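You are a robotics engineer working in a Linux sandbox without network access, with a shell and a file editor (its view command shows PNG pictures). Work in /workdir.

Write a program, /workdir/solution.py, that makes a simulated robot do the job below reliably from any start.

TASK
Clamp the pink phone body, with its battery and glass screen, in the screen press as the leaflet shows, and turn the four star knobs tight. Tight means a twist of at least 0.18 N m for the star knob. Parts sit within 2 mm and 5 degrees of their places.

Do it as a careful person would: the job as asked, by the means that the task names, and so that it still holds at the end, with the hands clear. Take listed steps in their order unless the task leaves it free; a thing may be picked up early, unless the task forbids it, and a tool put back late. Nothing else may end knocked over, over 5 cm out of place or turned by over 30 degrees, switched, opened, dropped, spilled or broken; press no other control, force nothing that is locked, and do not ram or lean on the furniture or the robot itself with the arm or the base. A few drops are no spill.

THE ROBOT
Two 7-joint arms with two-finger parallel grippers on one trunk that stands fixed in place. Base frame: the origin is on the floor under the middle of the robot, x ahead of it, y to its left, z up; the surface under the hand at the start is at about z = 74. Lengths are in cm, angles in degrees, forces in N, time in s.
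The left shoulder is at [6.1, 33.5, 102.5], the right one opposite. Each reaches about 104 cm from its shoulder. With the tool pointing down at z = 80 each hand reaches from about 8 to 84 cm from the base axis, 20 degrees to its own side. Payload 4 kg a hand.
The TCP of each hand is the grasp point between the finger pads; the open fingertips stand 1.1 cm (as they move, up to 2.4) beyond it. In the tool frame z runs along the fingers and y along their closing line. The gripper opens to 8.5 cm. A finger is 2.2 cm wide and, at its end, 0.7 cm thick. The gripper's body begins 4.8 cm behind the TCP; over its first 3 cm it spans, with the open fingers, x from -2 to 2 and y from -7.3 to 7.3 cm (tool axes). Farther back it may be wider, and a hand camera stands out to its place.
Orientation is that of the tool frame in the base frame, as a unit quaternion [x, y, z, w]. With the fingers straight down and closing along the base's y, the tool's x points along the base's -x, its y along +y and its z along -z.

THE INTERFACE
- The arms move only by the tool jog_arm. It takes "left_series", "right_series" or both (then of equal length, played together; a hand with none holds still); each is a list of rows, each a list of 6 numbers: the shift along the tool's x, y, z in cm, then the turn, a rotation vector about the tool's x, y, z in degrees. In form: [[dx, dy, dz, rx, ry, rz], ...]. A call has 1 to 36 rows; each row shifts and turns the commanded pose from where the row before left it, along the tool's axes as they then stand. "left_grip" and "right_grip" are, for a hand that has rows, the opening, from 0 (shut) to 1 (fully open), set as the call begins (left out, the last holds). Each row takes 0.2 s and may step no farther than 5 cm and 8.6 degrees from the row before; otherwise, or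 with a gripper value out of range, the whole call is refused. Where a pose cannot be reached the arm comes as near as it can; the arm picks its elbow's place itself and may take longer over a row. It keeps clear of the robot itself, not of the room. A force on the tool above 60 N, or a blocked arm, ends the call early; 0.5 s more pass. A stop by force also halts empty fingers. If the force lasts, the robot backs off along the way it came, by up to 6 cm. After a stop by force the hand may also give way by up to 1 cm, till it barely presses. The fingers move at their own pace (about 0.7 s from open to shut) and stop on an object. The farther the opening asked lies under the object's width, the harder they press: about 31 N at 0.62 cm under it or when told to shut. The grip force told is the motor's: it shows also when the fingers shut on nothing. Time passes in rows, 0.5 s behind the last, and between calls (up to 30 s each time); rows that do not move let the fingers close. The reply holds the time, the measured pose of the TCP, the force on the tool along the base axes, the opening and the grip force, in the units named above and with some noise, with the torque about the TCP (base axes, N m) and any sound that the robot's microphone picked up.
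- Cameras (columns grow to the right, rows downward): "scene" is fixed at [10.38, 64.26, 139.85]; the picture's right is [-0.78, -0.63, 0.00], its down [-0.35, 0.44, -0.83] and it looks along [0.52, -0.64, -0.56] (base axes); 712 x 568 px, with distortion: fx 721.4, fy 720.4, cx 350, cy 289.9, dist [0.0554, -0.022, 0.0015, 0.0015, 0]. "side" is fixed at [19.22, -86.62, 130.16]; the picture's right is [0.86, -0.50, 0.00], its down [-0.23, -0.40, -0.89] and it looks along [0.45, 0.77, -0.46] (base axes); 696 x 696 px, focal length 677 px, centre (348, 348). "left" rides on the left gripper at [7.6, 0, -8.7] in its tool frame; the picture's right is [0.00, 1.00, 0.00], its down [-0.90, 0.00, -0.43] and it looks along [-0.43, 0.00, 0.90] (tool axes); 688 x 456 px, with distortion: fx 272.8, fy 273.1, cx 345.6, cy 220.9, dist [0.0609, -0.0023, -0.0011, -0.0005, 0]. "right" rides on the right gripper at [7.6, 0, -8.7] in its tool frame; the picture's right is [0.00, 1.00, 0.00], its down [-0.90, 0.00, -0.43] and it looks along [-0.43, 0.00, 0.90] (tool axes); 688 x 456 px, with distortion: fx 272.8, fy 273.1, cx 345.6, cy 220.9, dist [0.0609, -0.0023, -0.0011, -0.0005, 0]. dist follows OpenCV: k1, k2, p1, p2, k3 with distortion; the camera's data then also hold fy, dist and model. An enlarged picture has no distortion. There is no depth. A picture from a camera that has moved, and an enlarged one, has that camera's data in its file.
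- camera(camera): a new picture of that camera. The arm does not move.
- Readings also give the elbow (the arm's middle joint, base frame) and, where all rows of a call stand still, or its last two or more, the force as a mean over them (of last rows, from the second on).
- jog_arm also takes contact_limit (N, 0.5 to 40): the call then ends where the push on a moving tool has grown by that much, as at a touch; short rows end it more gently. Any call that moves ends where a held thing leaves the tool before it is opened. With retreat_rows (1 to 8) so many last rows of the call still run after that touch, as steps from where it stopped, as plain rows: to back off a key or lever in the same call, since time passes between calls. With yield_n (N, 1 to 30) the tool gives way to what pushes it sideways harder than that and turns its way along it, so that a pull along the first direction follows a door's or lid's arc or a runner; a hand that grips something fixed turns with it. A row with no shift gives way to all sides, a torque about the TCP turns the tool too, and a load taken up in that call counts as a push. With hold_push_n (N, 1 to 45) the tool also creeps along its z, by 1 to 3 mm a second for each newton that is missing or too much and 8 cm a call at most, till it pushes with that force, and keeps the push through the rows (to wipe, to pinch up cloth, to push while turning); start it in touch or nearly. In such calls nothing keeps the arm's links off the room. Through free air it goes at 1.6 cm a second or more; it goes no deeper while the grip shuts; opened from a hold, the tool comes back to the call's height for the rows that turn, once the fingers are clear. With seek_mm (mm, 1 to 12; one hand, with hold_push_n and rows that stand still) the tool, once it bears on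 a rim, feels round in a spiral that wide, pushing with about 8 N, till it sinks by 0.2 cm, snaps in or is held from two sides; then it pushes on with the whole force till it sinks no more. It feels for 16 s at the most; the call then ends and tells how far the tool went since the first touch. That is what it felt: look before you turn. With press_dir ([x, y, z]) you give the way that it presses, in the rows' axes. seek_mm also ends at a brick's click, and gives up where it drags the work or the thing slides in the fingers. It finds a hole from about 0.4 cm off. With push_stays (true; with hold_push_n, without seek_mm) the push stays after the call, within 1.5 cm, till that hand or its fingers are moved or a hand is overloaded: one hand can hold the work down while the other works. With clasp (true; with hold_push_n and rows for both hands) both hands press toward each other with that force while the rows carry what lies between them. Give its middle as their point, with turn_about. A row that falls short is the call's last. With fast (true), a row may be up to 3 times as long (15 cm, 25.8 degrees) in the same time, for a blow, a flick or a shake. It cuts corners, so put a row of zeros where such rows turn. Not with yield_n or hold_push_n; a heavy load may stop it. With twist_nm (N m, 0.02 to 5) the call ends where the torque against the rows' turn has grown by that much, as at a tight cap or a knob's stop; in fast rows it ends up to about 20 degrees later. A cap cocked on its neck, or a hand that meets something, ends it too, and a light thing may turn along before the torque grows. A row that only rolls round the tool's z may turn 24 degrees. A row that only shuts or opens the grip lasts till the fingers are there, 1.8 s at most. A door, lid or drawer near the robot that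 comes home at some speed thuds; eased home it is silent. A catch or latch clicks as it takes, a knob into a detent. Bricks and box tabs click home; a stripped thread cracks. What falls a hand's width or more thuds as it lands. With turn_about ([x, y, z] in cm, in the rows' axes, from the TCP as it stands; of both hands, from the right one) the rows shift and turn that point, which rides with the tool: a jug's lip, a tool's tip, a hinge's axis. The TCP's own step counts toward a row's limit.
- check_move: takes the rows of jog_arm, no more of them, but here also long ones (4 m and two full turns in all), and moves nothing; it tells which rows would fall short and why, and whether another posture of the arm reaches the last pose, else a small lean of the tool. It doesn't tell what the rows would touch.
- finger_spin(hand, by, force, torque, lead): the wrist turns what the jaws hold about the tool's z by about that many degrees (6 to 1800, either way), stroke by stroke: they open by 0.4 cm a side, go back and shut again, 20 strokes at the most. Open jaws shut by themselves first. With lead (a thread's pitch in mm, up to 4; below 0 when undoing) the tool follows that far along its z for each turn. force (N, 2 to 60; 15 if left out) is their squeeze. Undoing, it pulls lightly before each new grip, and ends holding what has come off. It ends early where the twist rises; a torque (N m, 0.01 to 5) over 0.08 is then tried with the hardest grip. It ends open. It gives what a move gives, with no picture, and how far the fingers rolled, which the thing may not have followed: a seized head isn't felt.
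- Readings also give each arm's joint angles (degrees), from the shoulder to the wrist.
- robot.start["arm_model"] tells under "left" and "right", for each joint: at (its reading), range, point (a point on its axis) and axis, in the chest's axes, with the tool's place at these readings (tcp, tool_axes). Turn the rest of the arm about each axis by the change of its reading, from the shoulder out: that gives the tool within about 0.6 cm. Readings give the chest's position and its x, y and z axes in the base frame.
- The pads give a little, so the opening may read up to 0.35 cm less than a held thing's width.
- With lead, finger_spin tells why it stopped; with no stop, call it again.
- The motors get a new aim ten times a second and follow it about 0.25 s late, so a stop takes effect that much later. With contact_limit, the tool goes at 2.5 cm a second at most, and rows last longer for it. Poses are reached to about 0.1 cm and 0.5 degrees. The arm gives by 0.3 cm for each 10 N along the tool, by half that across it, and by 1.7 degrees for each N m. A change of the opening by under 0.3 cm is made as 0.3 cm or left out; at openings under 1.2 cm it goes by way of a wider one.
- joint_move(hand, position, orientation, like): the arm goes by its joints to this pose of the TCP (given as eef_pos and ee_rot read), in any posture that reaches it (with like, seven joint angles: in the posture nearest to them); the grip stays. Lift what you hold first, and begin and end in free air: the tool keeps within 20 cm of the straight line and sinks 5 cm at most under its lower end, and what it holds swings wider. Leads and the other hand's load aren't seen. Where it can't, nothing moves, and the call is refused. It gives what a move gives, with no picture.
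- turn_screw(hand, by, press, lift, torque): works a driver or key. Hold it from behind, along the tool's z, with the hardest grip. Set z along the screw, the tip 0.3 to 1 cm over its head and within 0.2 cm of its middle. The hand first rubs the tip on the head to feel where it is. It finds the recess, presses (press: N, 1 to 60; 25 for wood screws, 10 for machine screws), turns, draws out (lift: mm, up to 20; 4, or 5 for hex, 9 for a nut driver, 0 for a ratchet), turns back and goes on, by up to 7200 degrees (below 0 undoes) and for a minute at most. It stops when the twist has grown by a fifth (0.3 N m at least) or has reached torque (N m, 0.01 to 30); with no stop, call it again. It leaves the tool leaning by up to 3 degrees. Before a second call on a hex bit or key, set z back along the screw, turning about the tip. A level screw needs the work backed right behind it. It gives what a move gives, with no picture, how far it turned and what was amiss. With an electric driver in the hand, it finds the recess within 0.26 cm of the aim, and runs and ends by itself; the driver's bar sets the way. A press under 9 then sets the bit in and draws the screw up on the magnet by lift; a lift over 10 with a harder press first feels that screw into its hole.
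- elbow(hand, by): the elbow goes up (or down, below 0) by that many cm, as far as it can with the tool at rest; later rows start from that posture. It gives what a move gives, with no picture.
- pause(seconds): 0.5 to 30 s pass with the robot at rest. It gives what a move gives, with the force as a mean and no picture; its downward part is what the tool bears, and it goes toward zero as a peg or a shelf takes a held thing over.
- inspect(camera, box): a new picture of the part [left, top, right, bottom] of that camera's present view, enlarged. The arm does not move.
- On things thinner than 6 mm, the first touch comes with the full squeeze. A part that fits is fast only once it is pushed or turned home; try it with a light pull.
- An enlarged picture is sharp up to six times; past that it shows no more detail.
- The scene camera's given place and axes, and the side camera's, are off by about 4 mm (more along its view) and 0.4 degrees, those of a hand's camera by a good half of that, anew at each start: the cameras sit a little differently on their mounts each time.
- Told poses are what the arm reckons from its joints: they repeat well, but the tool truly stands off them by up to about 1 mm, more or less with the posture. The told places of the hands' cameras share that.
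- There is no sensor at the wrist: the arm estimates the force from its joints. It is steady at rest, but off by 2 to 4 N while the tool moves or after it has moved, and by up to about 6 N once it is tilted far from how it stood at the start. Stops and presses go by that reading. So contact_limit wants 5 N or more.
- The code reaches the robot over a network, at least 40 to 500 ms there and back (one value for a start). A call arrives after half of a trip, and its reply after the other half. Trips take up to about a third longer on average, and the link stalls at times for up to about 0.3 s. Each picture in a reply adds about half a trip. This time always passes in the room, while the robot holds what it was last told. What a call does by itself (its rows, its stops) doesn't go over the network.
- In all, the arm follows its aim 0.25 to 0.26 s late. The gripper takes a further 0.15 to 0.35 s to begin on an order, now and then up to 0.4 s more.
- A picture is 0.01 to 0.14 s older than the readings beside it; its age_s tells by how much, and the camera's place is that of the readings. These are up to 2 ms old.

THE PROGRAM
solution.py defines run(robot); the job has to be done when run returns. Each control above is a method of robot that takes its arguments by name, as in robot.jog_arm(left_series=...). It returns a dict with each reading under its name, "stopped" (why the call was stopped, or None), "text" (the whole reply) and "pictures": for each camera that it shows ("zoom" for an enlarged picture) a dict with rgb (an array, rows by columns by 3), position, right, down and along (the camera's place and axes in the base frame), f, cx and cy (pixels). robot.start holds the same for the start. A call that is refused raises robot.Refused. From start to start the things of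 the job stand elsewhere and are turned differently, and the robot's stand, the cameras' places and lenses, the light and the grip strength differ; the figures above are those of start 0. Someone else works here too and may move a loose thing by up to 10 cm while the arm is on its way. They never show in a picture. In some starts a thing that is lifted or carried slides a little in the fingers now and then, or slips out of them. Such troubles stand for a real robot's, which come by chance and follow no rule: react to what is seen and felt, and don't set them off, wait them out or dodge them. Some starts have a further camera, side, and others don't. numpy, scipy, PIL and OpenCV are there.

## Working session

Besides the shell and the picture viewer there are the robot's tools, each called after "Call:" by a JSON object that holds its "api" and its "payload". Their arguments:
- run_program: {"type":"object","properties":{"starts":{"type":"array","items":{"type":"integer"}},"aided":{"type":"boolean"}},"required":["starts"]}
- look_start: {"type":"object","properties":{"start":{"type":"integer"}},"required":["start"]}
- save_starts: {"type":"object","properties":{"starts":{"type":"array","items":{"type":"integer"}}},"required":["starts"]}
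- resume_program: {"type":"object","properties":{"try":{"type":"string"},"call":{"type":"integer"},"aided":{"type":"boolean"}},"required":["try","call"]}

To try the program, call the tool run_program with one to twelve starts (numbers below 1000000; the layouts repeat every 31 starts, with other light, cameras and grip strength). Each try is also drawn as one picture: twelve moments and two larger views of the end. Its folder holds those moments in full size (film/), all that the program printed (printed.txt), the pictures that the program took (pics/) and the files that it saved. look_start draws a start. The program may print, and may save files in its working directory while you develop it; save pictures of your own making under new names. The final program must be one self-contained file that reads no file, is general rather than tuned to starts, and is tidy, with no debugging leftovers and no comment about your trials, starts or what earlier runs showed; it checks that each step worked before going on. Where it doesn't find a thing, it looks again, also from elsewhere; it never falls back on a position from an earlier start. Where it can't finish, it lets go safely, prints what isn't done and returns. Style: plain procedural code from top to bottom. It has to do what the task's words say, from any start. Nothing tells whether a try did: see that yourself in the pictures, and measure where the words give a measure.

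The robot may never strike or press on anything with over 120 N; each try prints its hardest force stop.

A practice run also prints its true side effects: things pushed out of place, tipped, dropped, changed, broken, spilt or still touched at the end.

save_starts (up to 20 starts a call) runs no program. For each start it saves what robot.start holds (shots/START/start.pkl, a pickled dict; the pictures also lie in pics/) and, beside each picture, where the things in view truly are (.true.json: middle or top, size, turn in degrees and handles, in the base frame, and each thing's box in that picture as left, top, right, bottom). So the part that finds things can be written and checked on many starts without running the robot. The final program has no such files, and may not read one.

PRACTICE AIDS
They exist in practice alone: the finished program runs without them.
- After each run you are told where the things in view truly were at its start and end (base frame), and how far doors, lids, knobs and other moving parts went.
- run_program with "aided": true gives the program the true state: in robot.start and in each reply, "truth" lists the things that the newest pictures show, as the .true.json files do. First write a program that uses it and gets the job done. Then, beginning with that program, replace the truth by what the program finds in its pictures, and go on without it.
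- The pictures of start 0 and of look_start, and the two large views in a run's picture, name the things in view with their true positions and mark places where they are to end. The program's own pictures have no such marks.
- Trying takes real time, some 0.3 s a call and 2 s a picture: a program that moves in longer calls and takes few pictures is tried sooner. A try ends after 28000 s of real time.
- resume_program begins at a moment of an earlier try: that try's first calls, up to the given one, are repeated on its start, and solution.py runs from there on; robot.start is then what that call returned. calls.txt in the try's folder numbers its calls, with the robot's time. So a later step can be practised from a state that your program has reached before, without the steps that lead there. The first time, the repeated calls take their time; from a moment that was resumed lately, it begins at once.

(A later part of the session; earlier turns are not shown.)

```bash
cd /workdir; cat src/h_handle.py src/i_act.py
```

```text
# ---------------------------------------------------------------- choosing a grip

# How far the pads reach past the middle of what they bear on, and how far they lie to its side.
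BITES = ((0.7, 0), (0.35, 0), (0.35, 0.7), (0.35, -0.7), (0.1, 0.95), (0.1, -0.95))


def grip_pose(kind, yaw, lean, along=0.0, skew=0.0):
    """The tool's pose in the part's frame: jaws level, leaning about their closing line."""
    spec = KINDS[kind]
    leaning = DOWN @ turn(y=lean)
    pad = apply(leaning, box_points(-1.1, 1.1, 0, 0, tip(spec["width"]) - 3.7, tip(spec["width"]), 0.1))
    tips = spec["tips"] if kind not in ("guide", "knob") else np.interp(abs(lean), (10, 45), (spec["tips"], 0.3))
    rise = tips - pad[:, 2].min()
    bearing_part = pad[(pad[:, 2] + rise >= spec["side"][0]) & (pad[:, 2] + rise <= spec["side"][1])]
    return turn(z=yaw) @ shift(along) @ turn(z=skew) @ shift(-bearing_part[:, 0].mean(), 0, rise) @ leaning


@lru_cache(maxsize=None)
def grips(kind):
    """The ways to hold a part. A rough one only serves to fetch it nearer."""
    width, found = KINDS[kind]["width"], []
    ways = {"guide": [(yaw, 0.3 if yaw < 180 else -0.3, 0) for yaw in (0, 90, 180, 270)],
            "knob": [(yaw, 0, 0) for yaw in range(0, 360, 60)],
            "bar": [(yaw, x, skew) for yaw in (0, 180) for x in (0, -3, 3) for skew in (0, -25, 25, -50, 50)],
            "plate": [(yaw, x, skew) for yaw in (0, 180) for x in (0, -3, 3) for skew in (0, -20, 20)]}
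    for yaw, along, skew in ways.get(kind, [(0, 0, 0), (180, 0, 0)]):
        span = (width + 2.2 * np.sin(np.radians(abs(skew)))) / np.cos(np.radians(skew))
        for lean in (0, 5, -5, 10, -10, 20, -20, 30, -30, 40, -40, 50, -50):
            found.append({"pose": grip_pose(kind, yaw, lean, along, skew), "held": grip_pose(kind, yaw, lean, along),
                          "lean": lean, "yaw": yaw, "span": span, "width": width, "rest": np.eye(4),
                          "effort": 0.3 * abs(lean) + (1.2 if 10 < abs(lean) < 30 else 0.6) * abs(skew) + 4 * abs(along),
                          "rough": bool(skew or abs(along) > 1 or abs(lean) > 30)})
    return sorted(found, key=lambda grasp: grasp["effort"])


def round_grips(kind, lying):
    """Grips from all sides on a tipped guide or knob: pose, width, effort and how it can then be set down."""
    width, height = KINDS[kind]["width"], KINDS[kind]["size"][2]
    middle = shift(0.8, 0.8, 1.2) if kind == "guide" else shift(z=1.35)
    yaws = (0, 90, 180, 270) if kind == "guide" else bearing(lying[2]) + np.arange(0, 360, 45)
    for lean in range(-180, 180, 6):
        left = lean - np.clip(lean, -26, 50)
        for depth, across in BITES[:len(BITES) if kind == "guide" else 4]:
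            bite = DOWN @ turn(y=lean) @ shift(across, 0, depth - tip(width))
            effort = 8 * abs(across) - 15 * depth
            for yaw in yaws:
                cheek = apply(turn(z=-yaw), middle[:3, 3]) * (1, 0, 1)
                yield (turn(z=yaw) @ shift(*cheek) @ bite, width, effort + 1.5 * abs(left) + 0.3 * abs(lean),
                       turn(y=-left) @ turn(z=-yaw))
            for yaw in (45, 225) if kind == "guide" and not across else ():
                yield (turn(z=yaw) @ shift(z=1.2) @ bite, 3.65, effort + 10 + 1.5 * abs(left) + 0.3 * abs(lean),
                       turn(y=-left) @ turn(z=-yaw))
            for way in (90, -90):
                yield (shift(*middle[:2, 3], height / 2) @ turn(x=way) @ bite, height, effort + 300,
                       shift(*-lying[:3, 3]) @ lying)


def edge_grips(kind, lying):
    """Grips on a flat part that slopes; where its low edge rests on something, the jaws slope less."""
    length, width, height = KINDS[kind]["size"]
    slope, side = abs(bearing(lying[2, 2:0:-1])), np.copysign(1, lying[2, 1])
    for roll in [90] if slope > 60 else np.linspace(0, slope, int(min(slope / 4, 4)) + 1):
        cos, sin = np.cos(np.radians(roll)), np.sin(np.radians(roll))
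        pinch = shift(y=-side * width / 2) @ turn(x=-side * roll) @ shift(y=side * (width * cos - height * sin) / 2)
        for yaw in (0, 180):
            for lean in (0, 8, -8, 18, -18, 30, -30, 45, -45):
                plain = grip_pose(kind, yaw, lean)
                for along in np.linspace(-1, 1, 7) * (length / 2 - 1.4):
                    for lift in (0.0, 0.12):
                        yield (shift(along) @ pinch @ shift(z=lift + (roll > 60) * (width * sin - 0.9)) @ plain,
                               width * cos + height * sin, roll + 0.4 * abs(lean) + 4 * abs(along) + 40 * lift,
                               turn(x=side * min(roll, 48)))


def odd_grips(part):
    """The ways to hold a part that lies askew, so as to set it down anew."""
    maker = round_grips if part["kind"] in ("guide", "knob") else edge_grips
    found = []
    for pose, width, effort, rest in maker(part["kind"], part["pose"]):
        lean = 180 - tilt_of(part["pose"] @ pose)
        if lean < 55:
            found.append({"pose": pose, "held": pose, "span": width, "width": width, "rest": rest,
                          "effort": effort + 0.01 * lean ** 2, "rough": True})
    return sorted(found, key=lambda grasp: grasp["effort"])


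def backed_off(pose, by):
    """The tool's pose drawn back upward, along the faces of its pads."""
    return shift(*(by * unit(np.array([0.0, 0.0, 1.0]) - pose[2, 1] * pose[:3, 1]))) @ pose


def can_hold(job, hand, pose, width, boxes, rise=2.0):
    return (reachable(job, hand, pose) and reachable(job, hand, backed_off(pose, rise))
            and room(job, hand, pose, width, boxes) >= 0)


def strain(job, hand, pose):
    stretch, _, _, roll = posture(job, hand, pose)
    return 0.03 * abs(roll) + 3 * max(stretch - 71, 0)


def free_seats(job, kind):
    return [seat for seat in SEATS[kind] if not any(k == kind and apart(s, seat) < 1 for k, s in job["placed"])]


def sweep(job, hand, seat, lean):
    """The widest clockwise stroke round a knob's seat: its first and last yaw there."""
    grasp, at = grip_pose("knob", 0, lean), job["press"][hand] @ shift(*seat[:3, 3])
    boxes = furniture(job, hand) + [obstacle(job["press"][hand] @ other, *part_box("knob")[:5], 2.7)
                                    for other in SEATS["knob"] if apart(other, seat) > 1]
    middle = bearing(at[:3, 3] - job["shoulder"][hand]) + 180 - yaw_of(at)
    best, first = (0.0, 0.0), None
    for yaw in middle + np.arange(153, -154, -9):
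        if not can_hold(job, hand, at @ turn(z=yaw) @ grasp, KNOB_OPEN, boxes):
            first = None
            continue
        first = yaw if first is None else first
        best = max(best, (first, yaw), key=lambda arc: arc[0] - arc[1])
    return best


def seatings(job, kind):
    """The ways to put a part in place, by hand and grip: the effort, and the seat."""
    spec, found = KINDS[kind], {}
    for hand in HANDS:
        boxes, press = obstacles(job, hand), job["press"][hand] @ shift(z=0.45 if kind == "battery" else 0.15)
        for seat in free_seats(job, kind):
            arcs = {lean: sweep(job, hand, seat, lean) for lean in (0, 10, 20, 30)} if kind == "knob" else {}
            for k, grasp in enumerate(grips(kind)):
                choices = [found.get((hand, k), (np.inf, None))]
                if kind == "knob":
                    first, last = arcs.get(grasp["lean"], (0, 0))
                    if first - last > 70:
                        choices.append(((306 - first + last) / 2, seat @ turn(z=first - grasp["yaw"])))
                elif not grasp["rough"]:
                    choices += [(abs(grasp["lean"]) + strain(job, hand, press @ way @ grasp["held"]), way)
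                                for way in turned(seat, range(0, 360, spec["period"]))
                                if can_hold(job, hand, press @ way @ grasp["held"], spec["width"] + LET_GO, boxes,
                                            spec["entry"] + HOVER - seat[2, 3])]
                if choices[-1][1] is not None:
                    found[hand, k] = min(choices, key=lambda choice: choice[0])
    return found


def takings(job, part, ways):
    """Which of the ways to take a loose part are open, by hand and grip: the effort, and how wide to open."""
    found = {}
    for hand in HANDS:
        boxes, enough = obstacles(job, hand, part), len(found) + 10
        failed = [pose for kind, h, pose in job["misses"] if (kind, h) == (part["kind"], hand)]
        for k, grasp in enumerate(ways):
            pose = part["pose"] @ grasp["pose"]
            if grasp["rough"] and len(found) > enough + 20 * len(failed):
                continue
            for spare, effort in ((1.4, 0), (0.7, 15)):
                width = min(grasp["span"] + spare + 0.3, FULL_WIDTH)
                on_the_way = [(pose, grasp["width"] + 0.3), (backed_off(pose, 1.5), width), (backed_off(pose, 3), width)]
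                if can_hold(job, hand, pose, width, boxes) and not (
                        part.get("askew") and any(room(job, hand, *stage, boxes) < 0 for stage in on_the_way)):
                    effort += 20 * sum(norm(gap(miss, grasp["pose"]) / (2, 2, 2, 16, 16, 16)) < 1 for miss in failed)
                    found[hand, k] = effort + grasp["effort"] + strain(job, hand, pose), grasp["span"] + spare
                    break
    return found


def free_spots(job, hand, kind, part=None):
    """Places on the bench with room for a part and for the fingers round it."""
    press = job["press"][hand]
    spots = apply(press, grid(28, 4) + (6, 0, 0))
    spots = spots[(spots[:, 0] > press[0, 3] - 25) & (spots[:, 0] < press[0, 3] + 6)]
    clear = distances(spots + (0, 0, 0.5), obstacles(job, hand, part))
    return spots[clear > min(KINDS[kind]["size"][0] / 2 + 3, clear.max() - 1)]


def detour(job, part, taken, seated):
    """A spot where the part can be set down in one grip, and taken to its seat in another."""
    kind, ways = part["kind"], grips(part["kind"])
    firsts = sorted(taken, key=lambda way: taken[way][0])[:4]
    seconds = sorted(seated, key=lambda way: seated[way][0])[:6]
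    boxes, choices = obstacles(job, firsts[0][0], part), []
    for spot in free_spots(job, firsts[0][0], kind, part):
        for pose in turned(shift(*spot), range(0, 360, 30)):
            first, second = ([(efforts[hand, k][0] + strain(job, hand, pose @ ways[k]["held"]), (hand, k))
                              for hand, k in best if reachable(job, hand, pose @ ways[k]["held"], 1.5)]
                             for efforts, best in ((taken, firsts), (seated, seconds)))
            if first and second:
                carry = 0.1 * (apart(pose, part["pose"]) + apart(pose, job["press"]["left"]))
                choices.append((min(first)[0] + min(second)[0] + carry, min(first)[1], min(second)[1], pose))
    for effort, first, second, pose in sorted(choices, key=lambda choice: choice[0]):
        if all(can_hold(job, hand, pose @ ways[k]["held"], KINDS[kind]["width"] + 2, boxes)
               for hand, k in (first, second)):
            return [{"effort": effort + REGRIP, "way": first, "spot": pose}]
    return []


def plan(job, part, seated):
    """The easiest way on for a part: straight to a seat, or to where it can be taken anew.

    What lies askew may be in the way of the others, and so comes first.
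    """
    ways = odd_grips(part) if part.get("askew") else grips(part["kind"])
    taken = takings(job, part, ways)
    if part.get("askew"):
        plans = [{"effort": taken[way][0] - 999, "way": way} for way in taken]
    else:
        plans = [{"effort": taken[way][0] + seated[way][0], "way": way, "seat": seated[way][1]}
                 for way in taken if way in seated]
        if taken and seated and not any(p["effort"] < REGRIP for p in plans):
            plans += detour(job, part, taken, seated)
    if not plans:
        return None
    best = min(plans, key=lambda p: p["effort"])
    hand, k = best["way"]
    return dict(best, part=part, hand=hand, grasp=ways[k], width=taken[hand, k][1])


def pushes_for(job, hand, part):
    """The shifts for which a part has room, with those first that bring it nearest to a free spot."""
    points = apply(part["pose"], SKINS[part["kind"]]["point"]) + (0, 0, 0.15)
    boxes, spots = obstacles(job, hand, part), free_spots(job, hand, part["kind"], part)
    allowed, found = min(distances(points, boxes).min(), 0.0) - 0.2, []
    for frame in turned(level(part["pose"], 0), range(0, 360, 15)):
        for by in range(1, 9):
            if distances(points + by * frame[:3, 0], boxes).min() < allowed:
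                break
            if by % 2 == 0:
                found.append(by * frame[:3, 0])
    return sorted(found, key=lambda way: norm(spots - points.mean(0) - way).min() - 0.2 * norm(way))


def poses_behind(job, hand, part, way):
    """Poses of the shut hand just behind a part that is to go that way, the most upright first."""
    points = apply(part["pose"], SKINS[part["kind"]]["point"])
    frame = shift(*points.mean(0)[:2], job["press"][hand][2, 3]) @ turn(z=bearing(way))
    lane = apply(inv(frame), points)
    lane = lane[abs(lane[:, 1]) < 1.4]
    rear = lane[lane[:, 0] < lane[:, 0].min() + 0.5]
    outward = bearing(frame[:3, 3] - job["shoulder"][hand]) - bearing(way)
    for lean in (0, 15, 30, 45, 55):
        for yaw in (90, 270, 0, 180):
            facing = turn(z=outward) @ turn(y=-lean) @ turn(z=yaw - outward) @ DOWN
            tips = apply(facing, box_points(-1.1, 1.1, -0.8, 0.8, -1.0, tip(0), 0.4))
            for z in np.maximum((rear[:, 2].min(), rear[:, 2].mean() - 0.1), 0.06):
                low = tips[tips[:, 2] - tips[:, 2].min() < max(rear[:, 2].max() - z, 0.2)]
                yield frame @ shift(rear[:, 0].min() - 0.3 - low[:, 0].max(), -low[:, 1].mean(),
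                                    z - tips[:, 2].min()) @ facing


def plan_push(job, part):
    """How to push a part that is hemmed in toward the open bench: the hand, its first pose and its shift."""
    hands = HANDS[::1 if part["pose"][1, 3] > 0 else -1]
    itself = [obstacle(part["pose"], *part_box(part["kind"]))]
    for way in pushes_for(job, hands[0], part):
        for hand in hands:
            boxes = obstacles(job, hand, part)
            for pose in poses_behind(job, hand, part, way):
                if (all(can_hold(job, hand, shift(*(t * way)) @ pose, 0.0, boxes) for t in np.linspace(0, 1, 6))
                        and room(job, hand, pose, 0.0, itself) > -0.6
                        and all(room(job, hand, shift(z=z) @ pose, 0.0, boxes) >= 0 for z in (1.5, 3, 5))):
                    return hand, pose, way
    return None


# ---------------------------------------------------------------- taking and placing

def forget(job, part):
    job["loose"] = [other for other in job["loose"] if other is not part]


def rise(job, hand, by, width=None):
    move(job, hand, drawn_in(job, hand, shift(z=by) @ job["aim"][hand]), width, step=1.5)


def check_load(job):
    """See how the held part lies in the fingers now. Gives its pose on the bench."""
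< truncated lines 276-358 >
...ob, hand, drawn_in(job, hand, backed_off(job["aim"][hand], 6)), step=1.5)


def set_down(job, pose):
    hand, kind = job["load"]["hand"], job["load"]["kind"]
    travel(job, hand, carrying(job, shift(z=2.5) @ pose))
    check_load(job)
    move(job, hand, carrying(job, shift(z=1.5) @ pose), step=1.0)
    move(job, hand, carrying(job, shift(z=-0.1) @ pose), step=0.2, contact_limit=6)
    held = tool(job, hand) @ job["load"]["pose"]
    let_go(job, hand, 1.4)
    if tilt_of(held) < 10:
        job["loose"].append({"kind": kind, "pose": level(held, job["press"][hand][2, 3])})
    else:
        seek(job, kind, held[:3, 3])


def put_aside(job):
    """Set the held part down on a free spot, as upright as the grip allows."""
    load = job["load"]
    hand, kind = load["hand"], load["kind"]
    rest = load["grasp"]["rest"]
    rest = shift(z=-apply(rest, SKINS[kind]["triangle"])[..., 2].min()) @ rest
    poses = [pose @ rest for spot in free_spots(job, hand, kind) for pose in turned(shift(*spot), range(0, 360, 20))]
    poses = [pose for pose in poses if reachable(job, hand, carrying(job, pose), 1.5)]
    poses.sort(key=lambda pose: apart(pose, job["press"][hand] @ shift(y=-14))
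               + norm(gap(job["aim"][hand], carrying(job, pose)) * (0.5, 0.5, 0.5, 0.1, 0.1, 0.1)))
    boxes = obstacles(job, hand)
    for lift in (0.0, 0.3, 0.6, 1.0, 1.5):
        for pose in poses[:150]:
            if can_hold(job, hand, carrying(job, shift(z=lift) @ pose), opening(job, hand) + 1.4, boxes):
                note("ASIDE", kind, pose[:3, 3], round(tilt_of(pose)), lift)
                set_down(job, shift(z=lift) @ pose)
                return
    raise GiveUp("there is no room to set the %s down" % KINDS[kind]["name"])


def check_press(job, hand, kind, seat):
    """Measure from here what a part of this kind fits into. Gives the press's pose to match."""
    press, load = job["press"][hand], job["load"]
    shot = look(job, hand, around("press", press, 0))
    cover = apply(press, assembly(job)["triangle"][len(assembly(job, ["guide"])["triangle"]):])
    shape = assembly(job, ["guide"])
    if kind == "battery":
        shape, cover = moved(SHAPES["body"], SEATS["body"][0]), apply(press, shape["triangle"])
    if load:
        cover = np.concatenate([cover, apply(shot["tool"] @ load["pose"], SHAPES[load["kind"]]["triangle"])])
    mouth = shift(*seat[:2, 3], KINDS[kind]["entry"])
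    shape, freedom = moved(shape, inv(mouth)), (0.1, 0.1, 0.004, 0.1, 0.1, 0.3)
    fit = refine([shot], shape, press @ mouth, freedom, 0.2, cover)
    if fit["weakest"] < 0.45:
        poses = [pose @ mouth for pose in turned(press, (-3, 0, 3))]
        fit = max(fit, search(shot, shape, poses, 1.5, freedom, cover), key=lambda f: f["share"])
    if fit["share"] < 0.35:
        shot, poses = look(job, hand), [pose @ mouth for pose in turned(press, range(-30, 31, 3))]
        fit = search(shot, shape, poses, 10, freedom, cover, 0.3)
    show("press", shot, fit)
    note("  press", gap(press @ mouth, fit["pose"]), fit["share"], fit["weakest"], fit["length"])
    found = fit["pose"] @ inv(mouth) if fit["share"] > 0.45 else press
    if apart(found, press) > 0.4 or abs(gap(press, found)[5]) > 1.5:
        note("PRESS MOVED", gap(press, found))
        job["press"] = {h: pose @ level(inv(press) @ found, 0) for h, pose in job["press"].items()}
    return found


def height_over(kind, seat, pose):
    """How far the highest corner of a part's foot stands over its seat."""
    x, y, _ = KINDS[kind]["size"]
    return float(apply(inv(seat) @ pose, ring(oblong(x / 2, y / 2), 0))[:, 2].max())


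def check_grip(job, seat):
    """Where the part has slid in the fingers, make sure that it can still be brought to its seat."""
    load = job["load"]
    hand, kind = load["hand"], load["kind"]
    slid = gap(inv(load["grasp"]["held"]), load["pose"])
    if norm(slid[:3]) > 0.3 or norm(slid[3:5]) > 3.5:
        note("SLID", kind, slid)
        pose = carrying(job, job["press"][hand] @ seat @ shift(z=0.45))
        if kind == "knob" or not can_hold(job, hand, pose, opening(job, hand) + LET_GO, obstacles(job, hand)):
            raise Awkward


def line_up(job, seat, offset):
    """Bring the held part just over the mouth of its seat. Gives the seat's pose on the bench."""
    hand, kind = job["load"]["hand"], job["load"]["kind"]
    depth = KINDS[kind]["entry"] - seat[2, 3]
    for _ in range(4):
        check_grip(job, seat)
        travel(job, hand, drawn_in(job, hand, carrying(job, job["press"][hand] @ seat @ shift(z=depth + HOVER))))
        held = check_load(job)
        target = check_press(job, hand, kind, seat) @ shift(*offset) @ seat
        off = gap(target @ shift(z=depth + HOVER), held)
        if norm(off[:3]) < 0.8 and norm(off[3:]) < 3:
            break
    settle(job, hand, carrying(job, target @ shift(z=depth + 0.2)))
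    note("  hover", gap(target, tool(job, hand) @ job["load"]["pose"]), force(job, hand))
    if apart(target, tool(job, hand) @ job["load"]["pose"]) > 0.35:
        raise Awkward
    return target


def push_down(job, hand, pose, newtons):
    """Go down to the pose and on till the hand pushes with that force, then ease off."""
    if not move(job, hand, shift(z=-newtons / 14) @ pose, step=0.15, contact_limit=newtons):
        slack = tool(job, hand)[2, 3] - job["aim"][hand][2, 3]
        move(job, hand, shift(z=slack - 0.05) @ job["aim"][hand], touching=True)


def insert(job, seat):
    """Lower the held part into its seat and push it home; where it catches, try a little to the side.

    A flat part that catches at one end tilts up there, and so shows which way it has to go.
    """
    hand, kind = job["load"]["hand"], job["load"]["kind"]
    spec = KINDS[kind]
    depth = spec["entry"] - seat[2, 3]
    drift = np.zeros(2)
    for offset in spec["play"] * FEELING:
        target = line_up(job, seat, offset + drift)
        move(job, hand, carrying(job, target @ shift(z=max(depth - 0.5, -0.1))), step=0.1,
             contact_limit=10 if kind == "guide" else 6)
        note("  entered", gap(target, tool(job, hand) @ job["load"]["pose"]), depth, force(job, hand))
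        if kind == "battery":
            return
        held = check_load(job)
        if height_over(kind, target, held) < depth - 0.2:
            if kind == "foam":
                move(job, hand, carrying(job, target @ shift(z=0.1)), step=0.15, contact_limit=6)
                return
            for push in spec["pushes"]:
                push_down(job, hand, carrying(job, target), push)
                note("  pushed", push, gap(target, tool(job, hand) @ job["load"]["pose"]), force(job, hand))
                height = height_over(kind, target, check_load(job))
                if height < 0.12:
                    break
            if height < 0.3:
                return
        elif kind not in ("guide", "bar") and tilt_of(inv(target) @ held) > 1:
            drift += 0.08 * unit((seat @ inv(target) @ held)[:2, 2])
        note("RETRY", kind, drift)
        rise(job, hand, 1.5)
    raise Awkward


def tamp(job, hand, point, width, newtons):
    """Press on a point with the fingertips. Gives how far over it they came to rest."""
    pose = job["aim"][hand]
    tips = apply(pose, [(x, 0, tip(width)) for x in (-1.1, 0, 1.1)])
    goal = shift(*(point - np.r_[tips[1, :2], tips[:, 2].min()])) @ pose
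    travel(job, hand, shift(z=max(pose[2, 3] - goal[2, 3], 1.0)) @ goal)
    move(job, hand, shift(z=0.9) @ goal, step=1.0)
    push_down(job, hand, goal, newtons)
    height = tool(job, hand)[2, 3] - goal[2, 3]
    note("  tamped", newtons, height)
    rise(job, hand, 1)
    return height


def press_home(job, hand, kind, target):
    """Press a part that fits tightly down into its seat, in the middle and toward both ends."""
    top, width = KINDS[kind]["size"][2], 0.0 if kind == "guide" else 1.6
    points = {"guide": [(0.45, 0.45)], "body": [(4.2, 0), (-5.4, 0)]}.get(kind, [(0, 0), (-1.6, 0), (1.6, 0)])
    grip(job, hand, width)
    for newtons in (15, 25, 36) if kind in ("battery", "guide") else (6,):
        if max([tamp(job, hand, apply(target, (x, y, top)), width, newtons) for x, y in points][-2:]) < 0.07:
            break
    rise(job, hand, 6, 6.0)


def look_at_seat(job, hand, kind, seat):
    """Look for a part that has been let go over a seat. Gives the seat's pose, and the part's or None."""
    target = check_press(job, hand, kind, seat) @ seat
    shot = look(job, hand, around(kind, target, 0.7))
    shape = subset(SHAPES[kind], SHAPES[kind]["marked"]) if kind == "battery" else OVER_PRESS[kind]
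    cover = apply(target @ inv(seat), assembly(job, but=seat)["triangle"])
    fit = max((refine([shot], shape, start @ shift(z=z), (0.2, 0.2, 0.1, 1, 1, 3), reach, cover)
               for z, reach in ((0, 0.12), (0, 0.3), (0.4, 0.2))
               for start in turned(target, range(0, 60, 10) if kind == "knob" else [0])), key=lambda fit: fit["share"])
    show("placed " + kind, shot, fit)
    note("PLACED", kind, gap(target, fit["pose"]), fit["share"], fit["weakest"], tone_share(shot, kind, fit["pose"], cover))
    there = fit["share"] > 0.55 and tone_share(shot, kind, fit["pose"], cover) > 0.3
    return target, fit["pose"] if there else None


def in_seat(kind, target, pose, height):
    return (pose is not None and apart(pose, target) < 0.25 and height_over(kind, target, pose) < height
            and (kind == "knob" or abs(wrap(yaw_of(pose) - yaw_of(target), KINDS[kind]["period"])) < 5))


def check_seated(job, choice, last):
    """Tell whether a part, last held at that place, has ended in its seat; else find where it lies."""
    hand, kind, seat = choice["hand"], choice["part"]["kind"], choice["seat"]
    target, pose = job["press"][hand] @ seat, None
    proud = {"battery": 0.55, "guide": 0.7, "bar": 0.5, "knob": 0.9}.get(kind, 0.4)
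    if apart(last, target) < 2:
        target, pose = look_at_seat(job, hand, kind, seat)
    if not in_seat(kind, target, pose, proud):
        note("UNSEATED", kind)
        part = seek(job, kind, last[:3, 3])
        if part is None or not in_seat(kind, target, part["pose"], proud):
            return False
        forget(job, part)
        take_turn(job, hand)
        travel(job, hand, drawn_in(job, hand, shift(z=6) @ target @ choice["grasp"]["held"]))
        pose = part["pose"]
    if kind == "battery" or kind not in ("bar", "knob") and height_over(kind, target, pose) > 0.22:
        note("PRESSING", kind) if kind != "battery" else 0
        press_home(job, hand, kind, target)
        target, pose = look_at_seat(job, hand, kind, seat)
        if not in_seat(kind, target, pose, 0.25):
            part = seek(job, kind, target[:3, 3])
            if part is None or not in_seat(kind, target, part["pose"], 0.3):
                return False
            forget(job, part)
    job["placed"].append((kind, seat @ shift(z=0.5) if kind == "knob" else seat))
    return True


def push_free(job, part):
    """Push a part that no grip can get at toward the open bench. Gives where to look for it then."""
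    push = plan_push(job, part) or plan_push(dict(job, caution=0.3), part)
    if push is None:
        return part["pose"][:3, 3]
    hand, pose, way = push
    note("PUSH", part["kind"], hand, pose[:3, 3], round(180 - tilt_of(pose)), way)
    take_turn(job, hand)
    grip(job, hand, 0.0)
    travel(job, hand, drawn_in(job, hand, shift(z=5) @ pose))
    settle(job, hand, shift(z=2) @ pose, (0.3, 0))
    move(job, hand, pose, step=0.3, contact_limit=6)
    if tool(job, hand)[2, 3] < pose[2, 3] + 0.25:
        move(job, hand, shift(*way) @ pose, step=0.5, contact_limit=9)
        note("  pushed", gap(pose, tool(job, hand)), force(job, hand))
        move(job, hand, shift(*(-0.4 * unit(way))) @ job["aim"][hand])
    place = part["pose"][:3, 3] + tool(job, hand)[:3, 3] - pose[:3, 3]
    rise(job, hand, 8)
    return place


def choose(job, kind):
    """The next thing to do with a part of this kind.

    Where no grip is open, the part gets a closer look, then a wider choice of grips, and then a push.
    """
    for _ in range(8):
        seek(job, kind)
        seated, parts = seatings(job, kind), [part for part in job["loose"] if part["kind"] == kind]
        if not parts:
            raise GiveUp("the %s was not found" % KINDS[kind]["name"])
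        for caution in (1.0, 0.3):
            plans = [p for p in (plan(dict(job, caution=caution), part, seated) for part in parts) if p]
            if plans:
                return min(plans, key=lambda p: p["effort"])
        note("NOPLAN", kind)
        for part in parts:
            if part.get("measured") and not part["askew"]:
                part["askew"] = True
            else:
                place = push_free(job, part) if part.get("measured") else part["pose"][:3, 3]
                forget(job, part)
                locate(job, kind, place)
    raise GiveUp("the fingers cannot get at the %s" % KINDS[kind]["name"])


def deliver(job, choice):
    """Take the held part where the plan says and let it go. Tells whether that was in its seat."""
    if "spot" in choice:
        set_down(job, choice["spot"])
        return False
    if "seat" in choice:
        try:
            if job["load"]["kind"] == "knob":
                start_knob(job, choice["seat"], choice["grasp"]["lean"])
            else:
                insert(job, choice["seat"])
            let_go(job, choice["hand"])
            return True
        except Awkward:
            note("AWKWARD")
            job["misses"].append((job["load"]["kind"], choice["hand"], choice["grasp"]["pose"]))
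    put_aside(job)
    return False


def fit_part(job, kind):
    """Fetch one part of this kind and put it in its place."""
    for _ in range(16):
        mark(job)
        choice = choose(job, kind)
        hand, part = choice["hand"], choice["part"]
        note("PLAN", kind, hand, gap(DOWN, choice["grasp"]["pose"]), choice["width"], part["pose"][:3, 3], round(tilt_of(part["pose"])), [k for k in ("spot", "seat") if k in choice])
        try:
            taken = pick(job, choice)
            forget(job, part)
            if not taken:
                note("AGAIN", kind)
                seek(job, kind, part["pose"][:3, 3])
                continue
            check_load(job)
            if not deliver(job, choice):
                continue
            last = job["press"][hand] @ choice["seat"]
        except Slipped:
            note("SLIPPED", kind, tool(job, hand)[:3, 3])
            last, job["load"] = tool(job, hand) @ job["load"]["pose"], None
            forget(job, part)
            grip(job, hand, choice["grasp"]["width"] + LET_GO)
            rise(job, hand, 6)
        if "seat" not in choice:
            seek(job, kind, last[:3, 3])
        elif check_seated(job, choice, last):
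            return
    raise GiveUp("the %s could not be put in its place" % KINDS[kind]["name"])
```

```bash
cd /workdir; sed -n 10,100p src/i_act.py; cat src/g_find.py src/g_gone.py
```

```text
def check_load(job):
    """See how the held part lies in the fingers now. Gives its pose on the bench."""
    load = job["load"]
    hand, kind = load["hand"], load["kind"]
    squeeze = np.diag([1, opening(job, hand) / load["grasp"]["width"] if kind == "foam" else 1, 1, 1])
    shape = moved(OVER_PRESS[kind], squeeze)
    shot = look(job, hand, around(kind, tool(job, hand) @ load["pose"], 0.6))
    pose = shot["tool"] @ load["pose"] @ inv(load.get("bias", np.eye(4)))
    freedom = (0.2, 0.2, 0.1, 1.5, 1.5, 2)
    fit = refine([shot], moved(HUELESS[kind], squeeze), pose, (0.05, 0.05, 0.03, 0.4, 0.4, 0.8), 0.08)
    shifted = max((refine([shot], shape, pose @ shift(x), freedom, reach)
                   for x, reach in ((0, 0.25), (-0.12, 0.08), (0.12, 0.08))), key=lambda other: other["share"])
    if shifted["share"] > fit["share"] + (0.05 if "bias" in load else 0.02):
        fit = shifted
    if fit["share"] < 0.8 or fit["weakest"] < 0.55:
        pad = shot["tool"] @ shift(z=tip(opening(job, hand)))
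        poses = [pad @ turn(y=a) @ inv(pad) @ pose @ shift(z=z) for a in range(-24, 25, 4) for z in (0, -0.4)]
        other = search(shot, shape, poses + turned(pose, range(-28, 29, 4)), 1.2, freedom)
        if quality(other) > quality(fit) + 0.12:
            fit = other
    show("held " + kind, shot, fit)
    note("  held", kind, gap(pose, fit["pose"]), fit["share"], fit["weakest"], tone_share(shot, kind, fit["pose"]), opening(job, hand))
    if fit["share"] > 0.5:
        # One picture tells the distance poorly; the height at which the part was taken tells it better.
        slid = abs(fit["pose"][2, 3] - pose[2, 3]) > 0.16
        load.setdefault("bias", np.eye(4) if slid else inv(fit["pose"]) @ along_sight(shot, fit["pose"], pose[2, 3]))
        load["pose"] = inv(shot["tool"]) @ fit["pose"] @ load["bias"]
    return tool(job, hand) @ load["pose"]


def carrying(job, pose):
    """The tool's pose that brings the held part to this pose."""
    return pose @ inv(job["load"]["pose"])


def check_part(job, hand, part):
    """Look whether a loose part still lies where it was seen. Gives its pose if so."""
    kind, pose = part["kind"], part["pose"]
    if not part.get("askew"):
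        return sight(job, hand, kind, pose, (-8, 0, 8), 0.5 if part.get("measured") else 0.72)
    shot = look(job, hand, around(kind, pose, 0.8))
    fit = refine([shot], OVER_PRESS[kind], pose, (0.05, 0.05, 0.03, 0.3, 0.3, 0.5), 0.3, cover_of(job, hand, pose))
    show("askew " + kind, shot, fit)
    note("  askew", kind, gap(pose, fit["pose"]), fit["share"])
    return fit["pose"] if fit["share"] > 0.4 else None


def pick(job, choice):
    """Take the part as planned. Gives False if it has to be looked for and planned anew."""
    hand, part, grasp = choice["hand"], choice["part"], choice["grasp"]
    kind, goal, boxes = part["kind"], part["pose"] @ grasp["pose"], obstacles(job, hand, part)
    height = min(np.ptp(around(kind, part["pose"], 0)[:, 2]), 2.4)
    over = [drawn_in(job, hand, backed_off(goal, height + more)) for more in (3.5, 5, 7, 9)]
    take_turn(job, hand)
    travel(job, hand, max(over, key=lambda pose: min(room(job, hand, pose, FULL_WIDTH, boxes), 0.3)), FULL_WIDTH)
    pose = check_part(job, hand, part)
    if pose is None:
        return False
    goal = pose @ grasp["pose"]
    jog(job, hand, [job["aim"][hand]] * 3 + between(job["aim"][hand], backed_off(goal, height + 1.0), 1.0),
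        choice["width"])
    settle(job, hand, backed_off(goal, height + 0.3), (0.3, 0))
    move(job, hand, goal, step=0.3, contact_limit=8)
    note("BLOCKED", gap(goal, tool(job, hand)), force(job, hand)) if tool(job, hand)[2, 3] > goal[2, 3] + 0.3 else 0
    if tool(job, hand)[2, 3] < goal[2, 3] + 0.3:
        move(job, hand, goal)
        grip(job, hand, grasp["width"] - (0.45 if kind == "foam" else 0.9))
        note("  gripped", opening(job, hand), job["now"][hand + "_finger_force"], gap(goal, tool(job, hand)))
        if grasp["width"] - 0.55 < opening(job, hand) < max(grasp["span"], KINDS[kind]["width"]) + 0.35:
            job["load"] = {"hand": hand, "kind": kind, "grasp": grasp,
                           "pose": inv(tool(job, hand)) @ goal @ inv(grasp["held"])}
            if not move(job, hand, drawn_in(job, hand, shift(z=2) @ goal), step=0.5, contact_limit=14):
                return True
            job["load"] = None
        grip(job, hand, choice["width"])
    note("MISSED", kind)
    job["misses"].append((kind, hand, grasp["pose"]))
    move(job, hand, drawn_in(job, hand, backed_off(goal, 6)), step=1.5)
    return False


def let_go(job, hand, by=LET_GO):
    job["load"] = None
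    grip(job, hand, opening(job, hand) + by)
    move(job, hand, drawn_in(job, hand, backed_off(job["aim"][hand], 6)), step=1.5)


def set_down(job, pose):
    hand, kind = job["load"]["hand"], job["load"]["kind"]
    travel(job, hand, carrying(job, shift(z=2.5) @ pose))
# ---------------------------------------------------------------- finding things

RAILS = {"body": 2.3, "battery": 2.3, "glass": 3.5, "foam": 3.5}
LYING = (1, 1, 0.012, 0.05, 0.05, 10)
SURVEY = ((-22, 3), (-12, -16), (22, -8), (25, 14), (-2, 10), (36, -18), (8, -18), (-26, -14))


def spot_press(job):
    """Take a first fix on the press from all cameras; its y is to point away from the robot."""
    shots = [make_shot(call(job, "camera", camera="scene")["pictures"]["scene"])]
    fits = []
    for shot in shots + [look(job, hand) for hand in HANDS]:
        for _, pose in proposals(shot, "press", np.array([60.0, 0.0, BENCH]), 45)[:3]:
            pose = pose if pose[0, 1] > 0 else pose @ turn(z=180)
            fit = search(shot, SHAPES["press"], turned(pose, (-2, 0, 2)), 1.0, LYING, step=0.25)
            if fit["share"] > 0.45 and tone_share(shot, "press", fit["pose"]) > 0.6:
                fits.append((fit["share"] * fit["length"] / norm(gap(shot["pose"], pose)[:3]), fit["pose"]))
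    return max(fits, key=lambda fit: fit[0])[1] if fits else None


def find_press(job):
    """Find the press and measure it with each hand, till both agree."""
    for _ in range(3):
        pose = spot_press(job)
        if pose is not None:
            job["site"], job["press"] = pose, dict.fromkeys(HANDS, pose)
            if all(calibrate(job, hand) for hand in HANDS) and apart(*job["press"].values()) < 0.6:
                return
        note("NOPRESS")
        for hand in HANDS:
            park(job, hand)
    raise GiveUp("the press was not found")


def find_leaflet(job):
    start = job["press"]["left"] @ shift(y=19)
    fits = [search(shot, LEAFLET, turned(start, (-3, 0, 3)), 12, (1, 1, 0.01, 0.01, 0.01, 2), step=0.4)
            for shot in job.pop("views")]
    best = max(fits, key=lambda fit: fit["share"] ** 2 * fit["length"])
    note("leaflet", gap(job["press"]["left"], best["pose"]), best["share"], best["length"])
    if best["share"] > 0.45 and best["length"] > 40:
        job["leaflet"] = best["pose"]


def assembly(job, kinds=tuple(KINDS), but=None):
    return join(SHAPES["press"], *[moved(SHAPES[kind], seat) for kind, seat in job["placed"]
                                   if kind in kinds and seat is not but])


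def cover_of(job, hand, pose):
    """Triangles of all known things that may hide a part lying at the pose."""
    return np.concatenate([apply(job["press"][hand], assembly(job)["triangle"])] + [
        apply(part["pose"], block(*part_box(part["kind"]))["triangle"])
        for part in job["loose"] if 2 < apart(part["pose"], pose) < 15])


def supports(job, hand, kind):
    """The heights at which a part of this kind may lie."""
    return job["press"][hand][2, 3] + np.array([RACK_TOP, 0.0] if kind in RAILS else [0.0])


def along_sight(shot, pose, z):
    """The pose at that height which the shot shows at the same place."""
    ray = pose[:3, 3] - shot["pose"][:3, 3]
    return shift(*(ray * (z - pose[2, 3]) / ray[2])) @ pose


def foot_shows(shot, pose):
    """Whether there is brass where an upright knob would have its dark top."""
    pixels = project(shot, apply(pose, ring(circle(0.5), KINDS["knob"]["size"][2])))[0]
    return likeness(sample(shot["rgb"], pixels[None]), BRASS).mean() > 0.3


def sight(job, hand, kind, pose, angles, least):
    """Look closely for a part that lies level near the pose. Gives its pose if that share of its edges shows."""
    shot, cover = look(job, hand, around(kind, pose, 1.4)), cover_of(job, hand, pose)
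    fit = max((search(shot, SHAPES[kind], turned(along_sight(shot, pose, z), angles), 0.9, LYING, cover)
               for z in supports(job, hand, kind)),
              key=lambda fit: quality(fit) - 0.12 * abs(fit["pose"][2, 3] - pose[2, 3]))
    show("sight " + kind, shot, fit)
    note("  sight", kind, fit["pose"][:3, 3], gap(pose, fit["pose"]), fit["share"], fit["weakest"], fit["length"], tone_share(shot, kind, fit["pose"], cover))
    there = (fit["share"] > least and fit["weakest"] > (0.1 if kind == "knob" else 0.3) and fit["length"] > sum(KINDS[kind]["size"][:2])
             and tone_share(shot, kind, fit["pose"], cover) > 0.45
             and not (kind == "knob" and foot_shows(shot, fit["pose"])))
    return level(fit["pose"], fit["pose"][2, 3]) if there else None


def rack_under(kind, pose):
    """Boxes round the rails and ties of the rack on which a part lies."""
    x = RAILS[kind]
    return [obstacle(half, *b) for half in turned(pose, (0, 180))
            for b in ((x - 0.3, x + 0.3, -4.5, 4.5, -2, -0.15), (-x, x, 3.2, 3.9, -2, -0.4))]


def missing(job, kind):
    known = [k for k, _ in job["placed"]] + [part["kind"] for part in job["loose"]]
    return len(SEATS[kind]) - known.count(kind)


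def scan(job, hand, point):
    """Look round the point for the parts whose places are not known."""
    shot = look(job, hand)
    show("scan", shot)
    for kind in ("body", "foam", "plate", "guide", "glass", "battery", "knob", "bar"):
        angles = {"guide": range(0, 360, 12), "knob": range(0, 60, 10)}.get(kind) or [
            a + b for a in (-3, 0, 3) for b in range(0, KINDS[kind]["period"], 180)]
        for z in supports(job, hand, kind):
            for _, pose in proposals(shot, kind, np.r_[point[:2], z], 28) if missing(job, kind) else []:
                middle = pose[None, :3, 3] + (0, 0, 0.2)
                if not missing(job, kind) or distances(middle, obstacles(job, hand))[0] < 0.1:
                    continue
                cover = cover_of(job, hand, pose)
                fit = search(shot, SHAPES[kind], turned(pose, angles), 1.5, LYING, cover, 0.2)
                unhidden = visible(shot, SHAPES[kind], fit["pose"])["length"].sum()
                if (fit["share"] < 0.45 or fit["length"] < 0.6 * unhidden
                        or tone_share(shot, kind, fit["pose"], cover) < 0.4):
                    continue
                pose = sight(job, hand, kind, fit["pose"], angles, 0.55)
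                if pose is not None and distances(pose[None, :3, 3] + (0, 0, 0.2), obstacles(job, hand))[0] > 0.25:
                    job["loose"].append({"kind": kind, "pose": pose})
                    if kind in RAILS:
                        job["racks"].setdefault(kind, rack_under(kind, level(pose, supports(job, hand, kind)[0])))


def survey(job, kinds, near=None):
    """Look over the bench from place to place till all parts of these kinds are found."""
    points = [] if near is None else [np.r_[near[:2], BENCH]]
    for offset, rolls in ((0, None), (5, (-90, 90, -60, 60))):
        points += [apply(job["site"], (x + offset, y - offset, 0)) for x, y in SURVEY]
        while points and any(missing(job, kind) for kind in kinds):
            point = points.pop(0)
            hand = "left" if point[1] > 0 else "right"
            pose = view_pose(job, hand, point, 36, rolls)
            if pose is not None:
                take_turn(job, hand)
                travel(job, hand, pose, FULL_WIDTH)
                scan(job, hand, point)


# ---------------------------------------------------------------- finding a part that has fallen

FACINGS = 16


def middle_of(kind):
    return 1.42 if kind == "knob" else KINDS[kind]["size"][2] / 2


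@lru_cache(maxsize=None)
def wire_of(kind):
    """A part's coarse outline, round its middle; of a knob, the head alone."""
    x, y, z = KINDS[kind]["size"]
    outline = {"guide": ell(0), "knob": circle(1.33, count=12)}.get(kind, oblong(x / 2, y / 2))
    half = z - middle_of(kind)
    return solid([(outline, -half), (outline, half)], ANY, spacing=0.5 + x / 12)


def border_maps(shot, kind):
    """For each way that a border can face: how far each pixel is from a border of the part's tone."""
    strongest = np.hypot(shot["gx"], shot["gy"]).argmax(2)[..., None]
    gx, gy = ((40 * np.take_along_axis(shot[k], strongest, 2)[..., 0]).astype(np.int16) for k in ("gx", "gy"))
    y, x = np.nonzero(cv2.Canny(gx, gy, 70, 160, L2gradient=True))
    toned = likeness(shot["rgb"], TONES[kind]) > 0.4
    maps = np.ones((FACINGS, *toned.shape), np.uint8)
    for way in (1.0, -1.0):
        outward = unit(way * np.c_[gx[y, x], gy[y, x]])
        u, v = np.clip(np.c_[x, y] - 3 * outward, 0, shot["size"] - 1).round().astype(int).T
        facing = np.floor(np.arctan2(outward[:, 1], outward[:, 0]) * FACINGS / (2 * np.pi)).astype(int)
        for k in (facing, facing + 1):
            maps[k[toned[v, u]] % FACINGS, y[toned[v, u]], x[toned[v, u]]] = 0
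    return np.array([np.minimum(cv2.distanceTransform(m, cv2.DIST_L2, 3), 200) for m in maps])


def outline_scores(views, wire, turns, places, blur):
    """How well the wire's outline lies on borders in all views, for many poses at once."""
    total = 0.0
    for shot, maps in views:
        offsets = places - shot["pose"][:3, 3]
        eyes = -np.einsum("nij,ni->nj", turns, offsets)
        s1, s2 = (eyes @ wire[k].T - (wire[k] * wire["point"]).sum(1) for k in ("face1", "face2"))
        n, m = np.nonzero(s1 * s2 < 0)
        local = (shot["pose"][:3, :3].T @ turns)[n]
        points = np.einsum("nij,nj->ni", local, wire["point"][m]) + (offsets @ shot["pose"][:3, :3])[n]
        outward = np.einsum("nij,nj->ni", local[:, :2],
                            abs(s2[n, m, None]) * wire["face1"][m] + abs(s1[n, m, None]) * wire["face2"][m])
        facing = np.round(np.arctan2(outward[:, 1], outward[:, 0]) * FACINGS / (2 * np.pi)).astype(int)
        x, y = np.clip(points[:, :2] / points[:, 2:] * shot["f"] + shot["centre"] + 0.5,
                       0, shot["size"] - 1).astype(int).T
        near = 1 / (1 + (maps[facing % FACINGS, y, x] * points[:, 2] / (shot["f"][0] * blur)) ** 2)
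        total += np.bincount(n, near * wire["length"][m]) / np.bincount(n, wire["length"][m])
    return total / len(views)


def any_poses(shots, kind, point, reach, taken):
    """Likely poses, in any attitude, of a part that lies round a point of the bench; the best first."""
    dice, count = np.random.default_rng(0), 20000
    views, wire = [(shot, border_maps(shot, kind)) for shot in shots], wire_of(kind)
    slant = {"guide": (60, 60), "knob": (50, 50), "bar": (45, 15)}.get(kind, (22, 15))
    seeds = []
    for _ in range(8):
        turns = (Rotation.from_rotvec(dice.uniform(0, (0, 0, 360), (count, 3)), degrees=True)
                 * Rotation.from_rotvec(dice.normal(0, (*slant, 0), (count, 3)), degrees=True)).as_matrix()
        places = point + np.c_[dice.uniform(-reach, reach, (count, 2)), 7 * dice.random(count) ** 1.5]
        scores = outline_scores(views, wire, turns, places, 0.6) * (distances(places, taken) > -0.2)
        best = np.argsort(-scores)[:25]
        seeds.append((turns[best], places[best]))
    turns, places = (np.concatenate(column) for column in zip(*seeds))
    arms = np.sqrt((wire["point"] ** 2).sum(1).max() - (wire["point"] ** 2).max(0))
    for blur in np.geomspace(0.6, 0.08, 36):
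        steps = dice.normal(0, blur, (len(places), 24, 6)) * np.linspace(0, 1.2, 24)[:, None]
        places = (places[:, None] + steps[..., :3]).reshape(-1, 3)
        turns = np.repeat(turns, 24, 0) @ Rotation.from_rotvec((steps[..., 3:] / arms).reshape(-1, 3)).as_matrix()
        scores = outline_scores(views, wire, turns, places, blur)
        best = np.arange(0, len(places), 24) + scores.reshape(-1, 24).argmax(1)
        turns, places, scores = turns[best], places[best], scores[best]
    found = []
    for k in np.argsort(-scores * (distances(places, taken) > -0.2)):
        pose = shift(*places[k])
        pose[:3, :3] = turns[k]
        if len(found) < 10 and all(norm(gap(pose, other) / (1, 1, 1, 20, 20, 20)) > 1 for other in found):
            found.append(pose)
    found += [level(pose, pose[2, 3]) for pose in found[:2]]
    return [pose @ shift(z=-middle_of(kind)) for pose in found]


def turned_over(kind, pose):
    return pose @ shift(z=2 * middle_of(kind)) @ turn(*(180 * unit(np.array([1.0, kind == "guide", 0]))))


def right_way_up(kind, pose):
    """Of a part that is alike from both sides, the pose that stands more upright."""
    return turned_over(kind, pose) if kind != "knob" and pose[2, 2] < 0 else pose


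def look_alikes(kind, pose):
    """The poses in which a part has the same coarse outline."""
    if kind == "knob":
        return turned(pose, range(0, 60, 15)) + turned(turned_over(kind, pose), range(0, 60, 15))
    return turned(right_way_up(kind, pose), (0, 180) if kind in ("body", "battery") else [0])


def fit_fallen(job, hand, shots, kind, point, reach, guesses=()):
    """Fit a part in any attitude to pictures from several places. Gives the likely fits, the best first."""
    cover = cover_of(job, hand, shift(*point))
    ground = [obstacle(job["press"][hand], -9.5, 9.5, -6.2, 6.2, -9, PLATE_TOP),
              obstacle(job["site"], -200, 200, -200, 200, -20, 0)]
    known = [(k, job["press"][hand] @ seat) for k, seat in job["placed"]] + [(p["kind"], p["pose"]) for p in job["loose"]]
    taken = ground + [obstacle(pose, *(np.array(part_box(k)) + (0, 0, 0, 0, -0.1, 0.1))) for k, pose in known]
    starts = [start for pose in any_poses(shots, kind, point, reach, taken) for start in look_alikes(kind, pose)]
    fits = [refine(shots, OVER_PRESS[kind], start, (1, 1, 1, 10, 10, 10), 0.25, cover) for start in [*starts, *guesses]]
    return [fit for fit in sorted(fits, key=quality, reverse=True)
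            if fit["share"] > 0.4 and fit["length"] > 3 * sum(KINDS[kind]["size"][:2])
            and distances(apply(fit["pose"], SKINS[kind]["point"]), ground).min() > -0.5
            and not any(k == kind and norm(gap(pose, fit["pose"])[:3]) < 0.8 for k, pose in known)
            and np.median([tone_share(shot, kind, fit["pose"], cover) for shot in shots]) > 0.4]


def look_round(job, hand, point, reach):
    """Pictures from three sides of what lies within reach of a point."""
    shots = []
    for offset in ((0, 8, 0), (-7, 0, 0), (0, -8, 0)):
        pose = view_pose(job, hand, point + offset, 25)
        if pose is not None:
            travel(job, hand, pose, FULL_WIDTH)
            shots.append(look(job, hand, point + box_points(-reach, reach, -reach, reach, -2, 1, 99)))
    return shots


def locate(job, kind, point):
    """Look for a part that may lie anyhow round the point, widely and then closely, and note it if it is there."""
    hand, size = "left" if point[1] > 0 else "right", KINDS[kind]["size"][0]
    bench = job["press"][hand][2, 3]
    take_turn(job, hand)
    shots = look_round(job, hand, np.r_[point[:2], bench + 2], 11)
    mark(dict(job, shots=[{k: v for k, v in s.items() if k not in ("gx", "gy")} for s in shots], seek=(hand, kind, np.r_[point[:2], bench], 11)), "loc_%04d.pkl" % _D["n"])
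    rough = fit_fallen(job, hand, shots, kind, np.r_[point[:2], bench], 11) if len(shots) > 1 else []
    guesses = [fit["pose"] for fit in rough]
    for guess in guesses[:1] + [other for other in guesses if apart(other, guesses[0]) > 4][:1]:
        middle = apply(guess, (0, 0, middle_of(kind)))
        close = look_round(job, hand, middle, size / 2 + 1.5)
        mark(dict(job, shots=[{k: v for k, v in s.items() if k not in ("gx", "gy")} for s in close], seek=(hand, kind, np.r_[middle[:2], bench], 2.5)), "loc_%04d.pkl" % _D["n"])
        for fit in fit_fallen(job, hand, close + shots[len(close):], kind, np.r_[middle[:2], bench], 2.5, [guess]):
            if fit["share"] > 0.58 and fit["share"] + 2 * fit["ends"] > 1.52 and fit["weakest"] > 0.2:
                note("  fallen", kind, fit["pose"][:3, 3], round(tilt_of(fit["pose"])), round(yaw_of(fit["pose"])), fit["share"], fit["ends"], fit["weakest"], gap(guess, fit["pose"]).round(1))
                show("fallen0 " + kind, close[0], fit); show("fallen1 " + kind, close[len(close) // 2], fit); show("fallen2 " + kind, close[-1], fit)
                pose = right_way_up(kind, fit["pose"])
                heights = [z for z in supports(job, hand, kind) if abs(z - pose[2, 3]) < 0.3]
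                flat = bool(heights) and tilt_of(pose) < (8 if size < 3 else 3)
                job["loose"].append({"kind": kind, "pose": level(pose, heights[0]) if flat else pose,
                                     "askew": not flat, "measured": True})
                return
        note("  not there", kind, middle)


def seek(job, kind, near=None):
    """Find the missing parts of this kind, near a point first and then all over the bench. Gives the first."""
    known = len(job["loose"])
    if near is not None:
        locate(job, kind, near)
    survey(job, [kind], near)
    places = apply(job["site"], [(x, y, 0) for x in range(-38, 39, 19) for y in (-23, -6, 11)])
    for place in places[np.argsort(norm(places - (job["site"][:3, 3] if near is None else near)))]:
        if missing(job, kind):
            locate(job, kind, place)
    return next((part for part in job["loose"][known:] if part["kind"] == kind), None)
```

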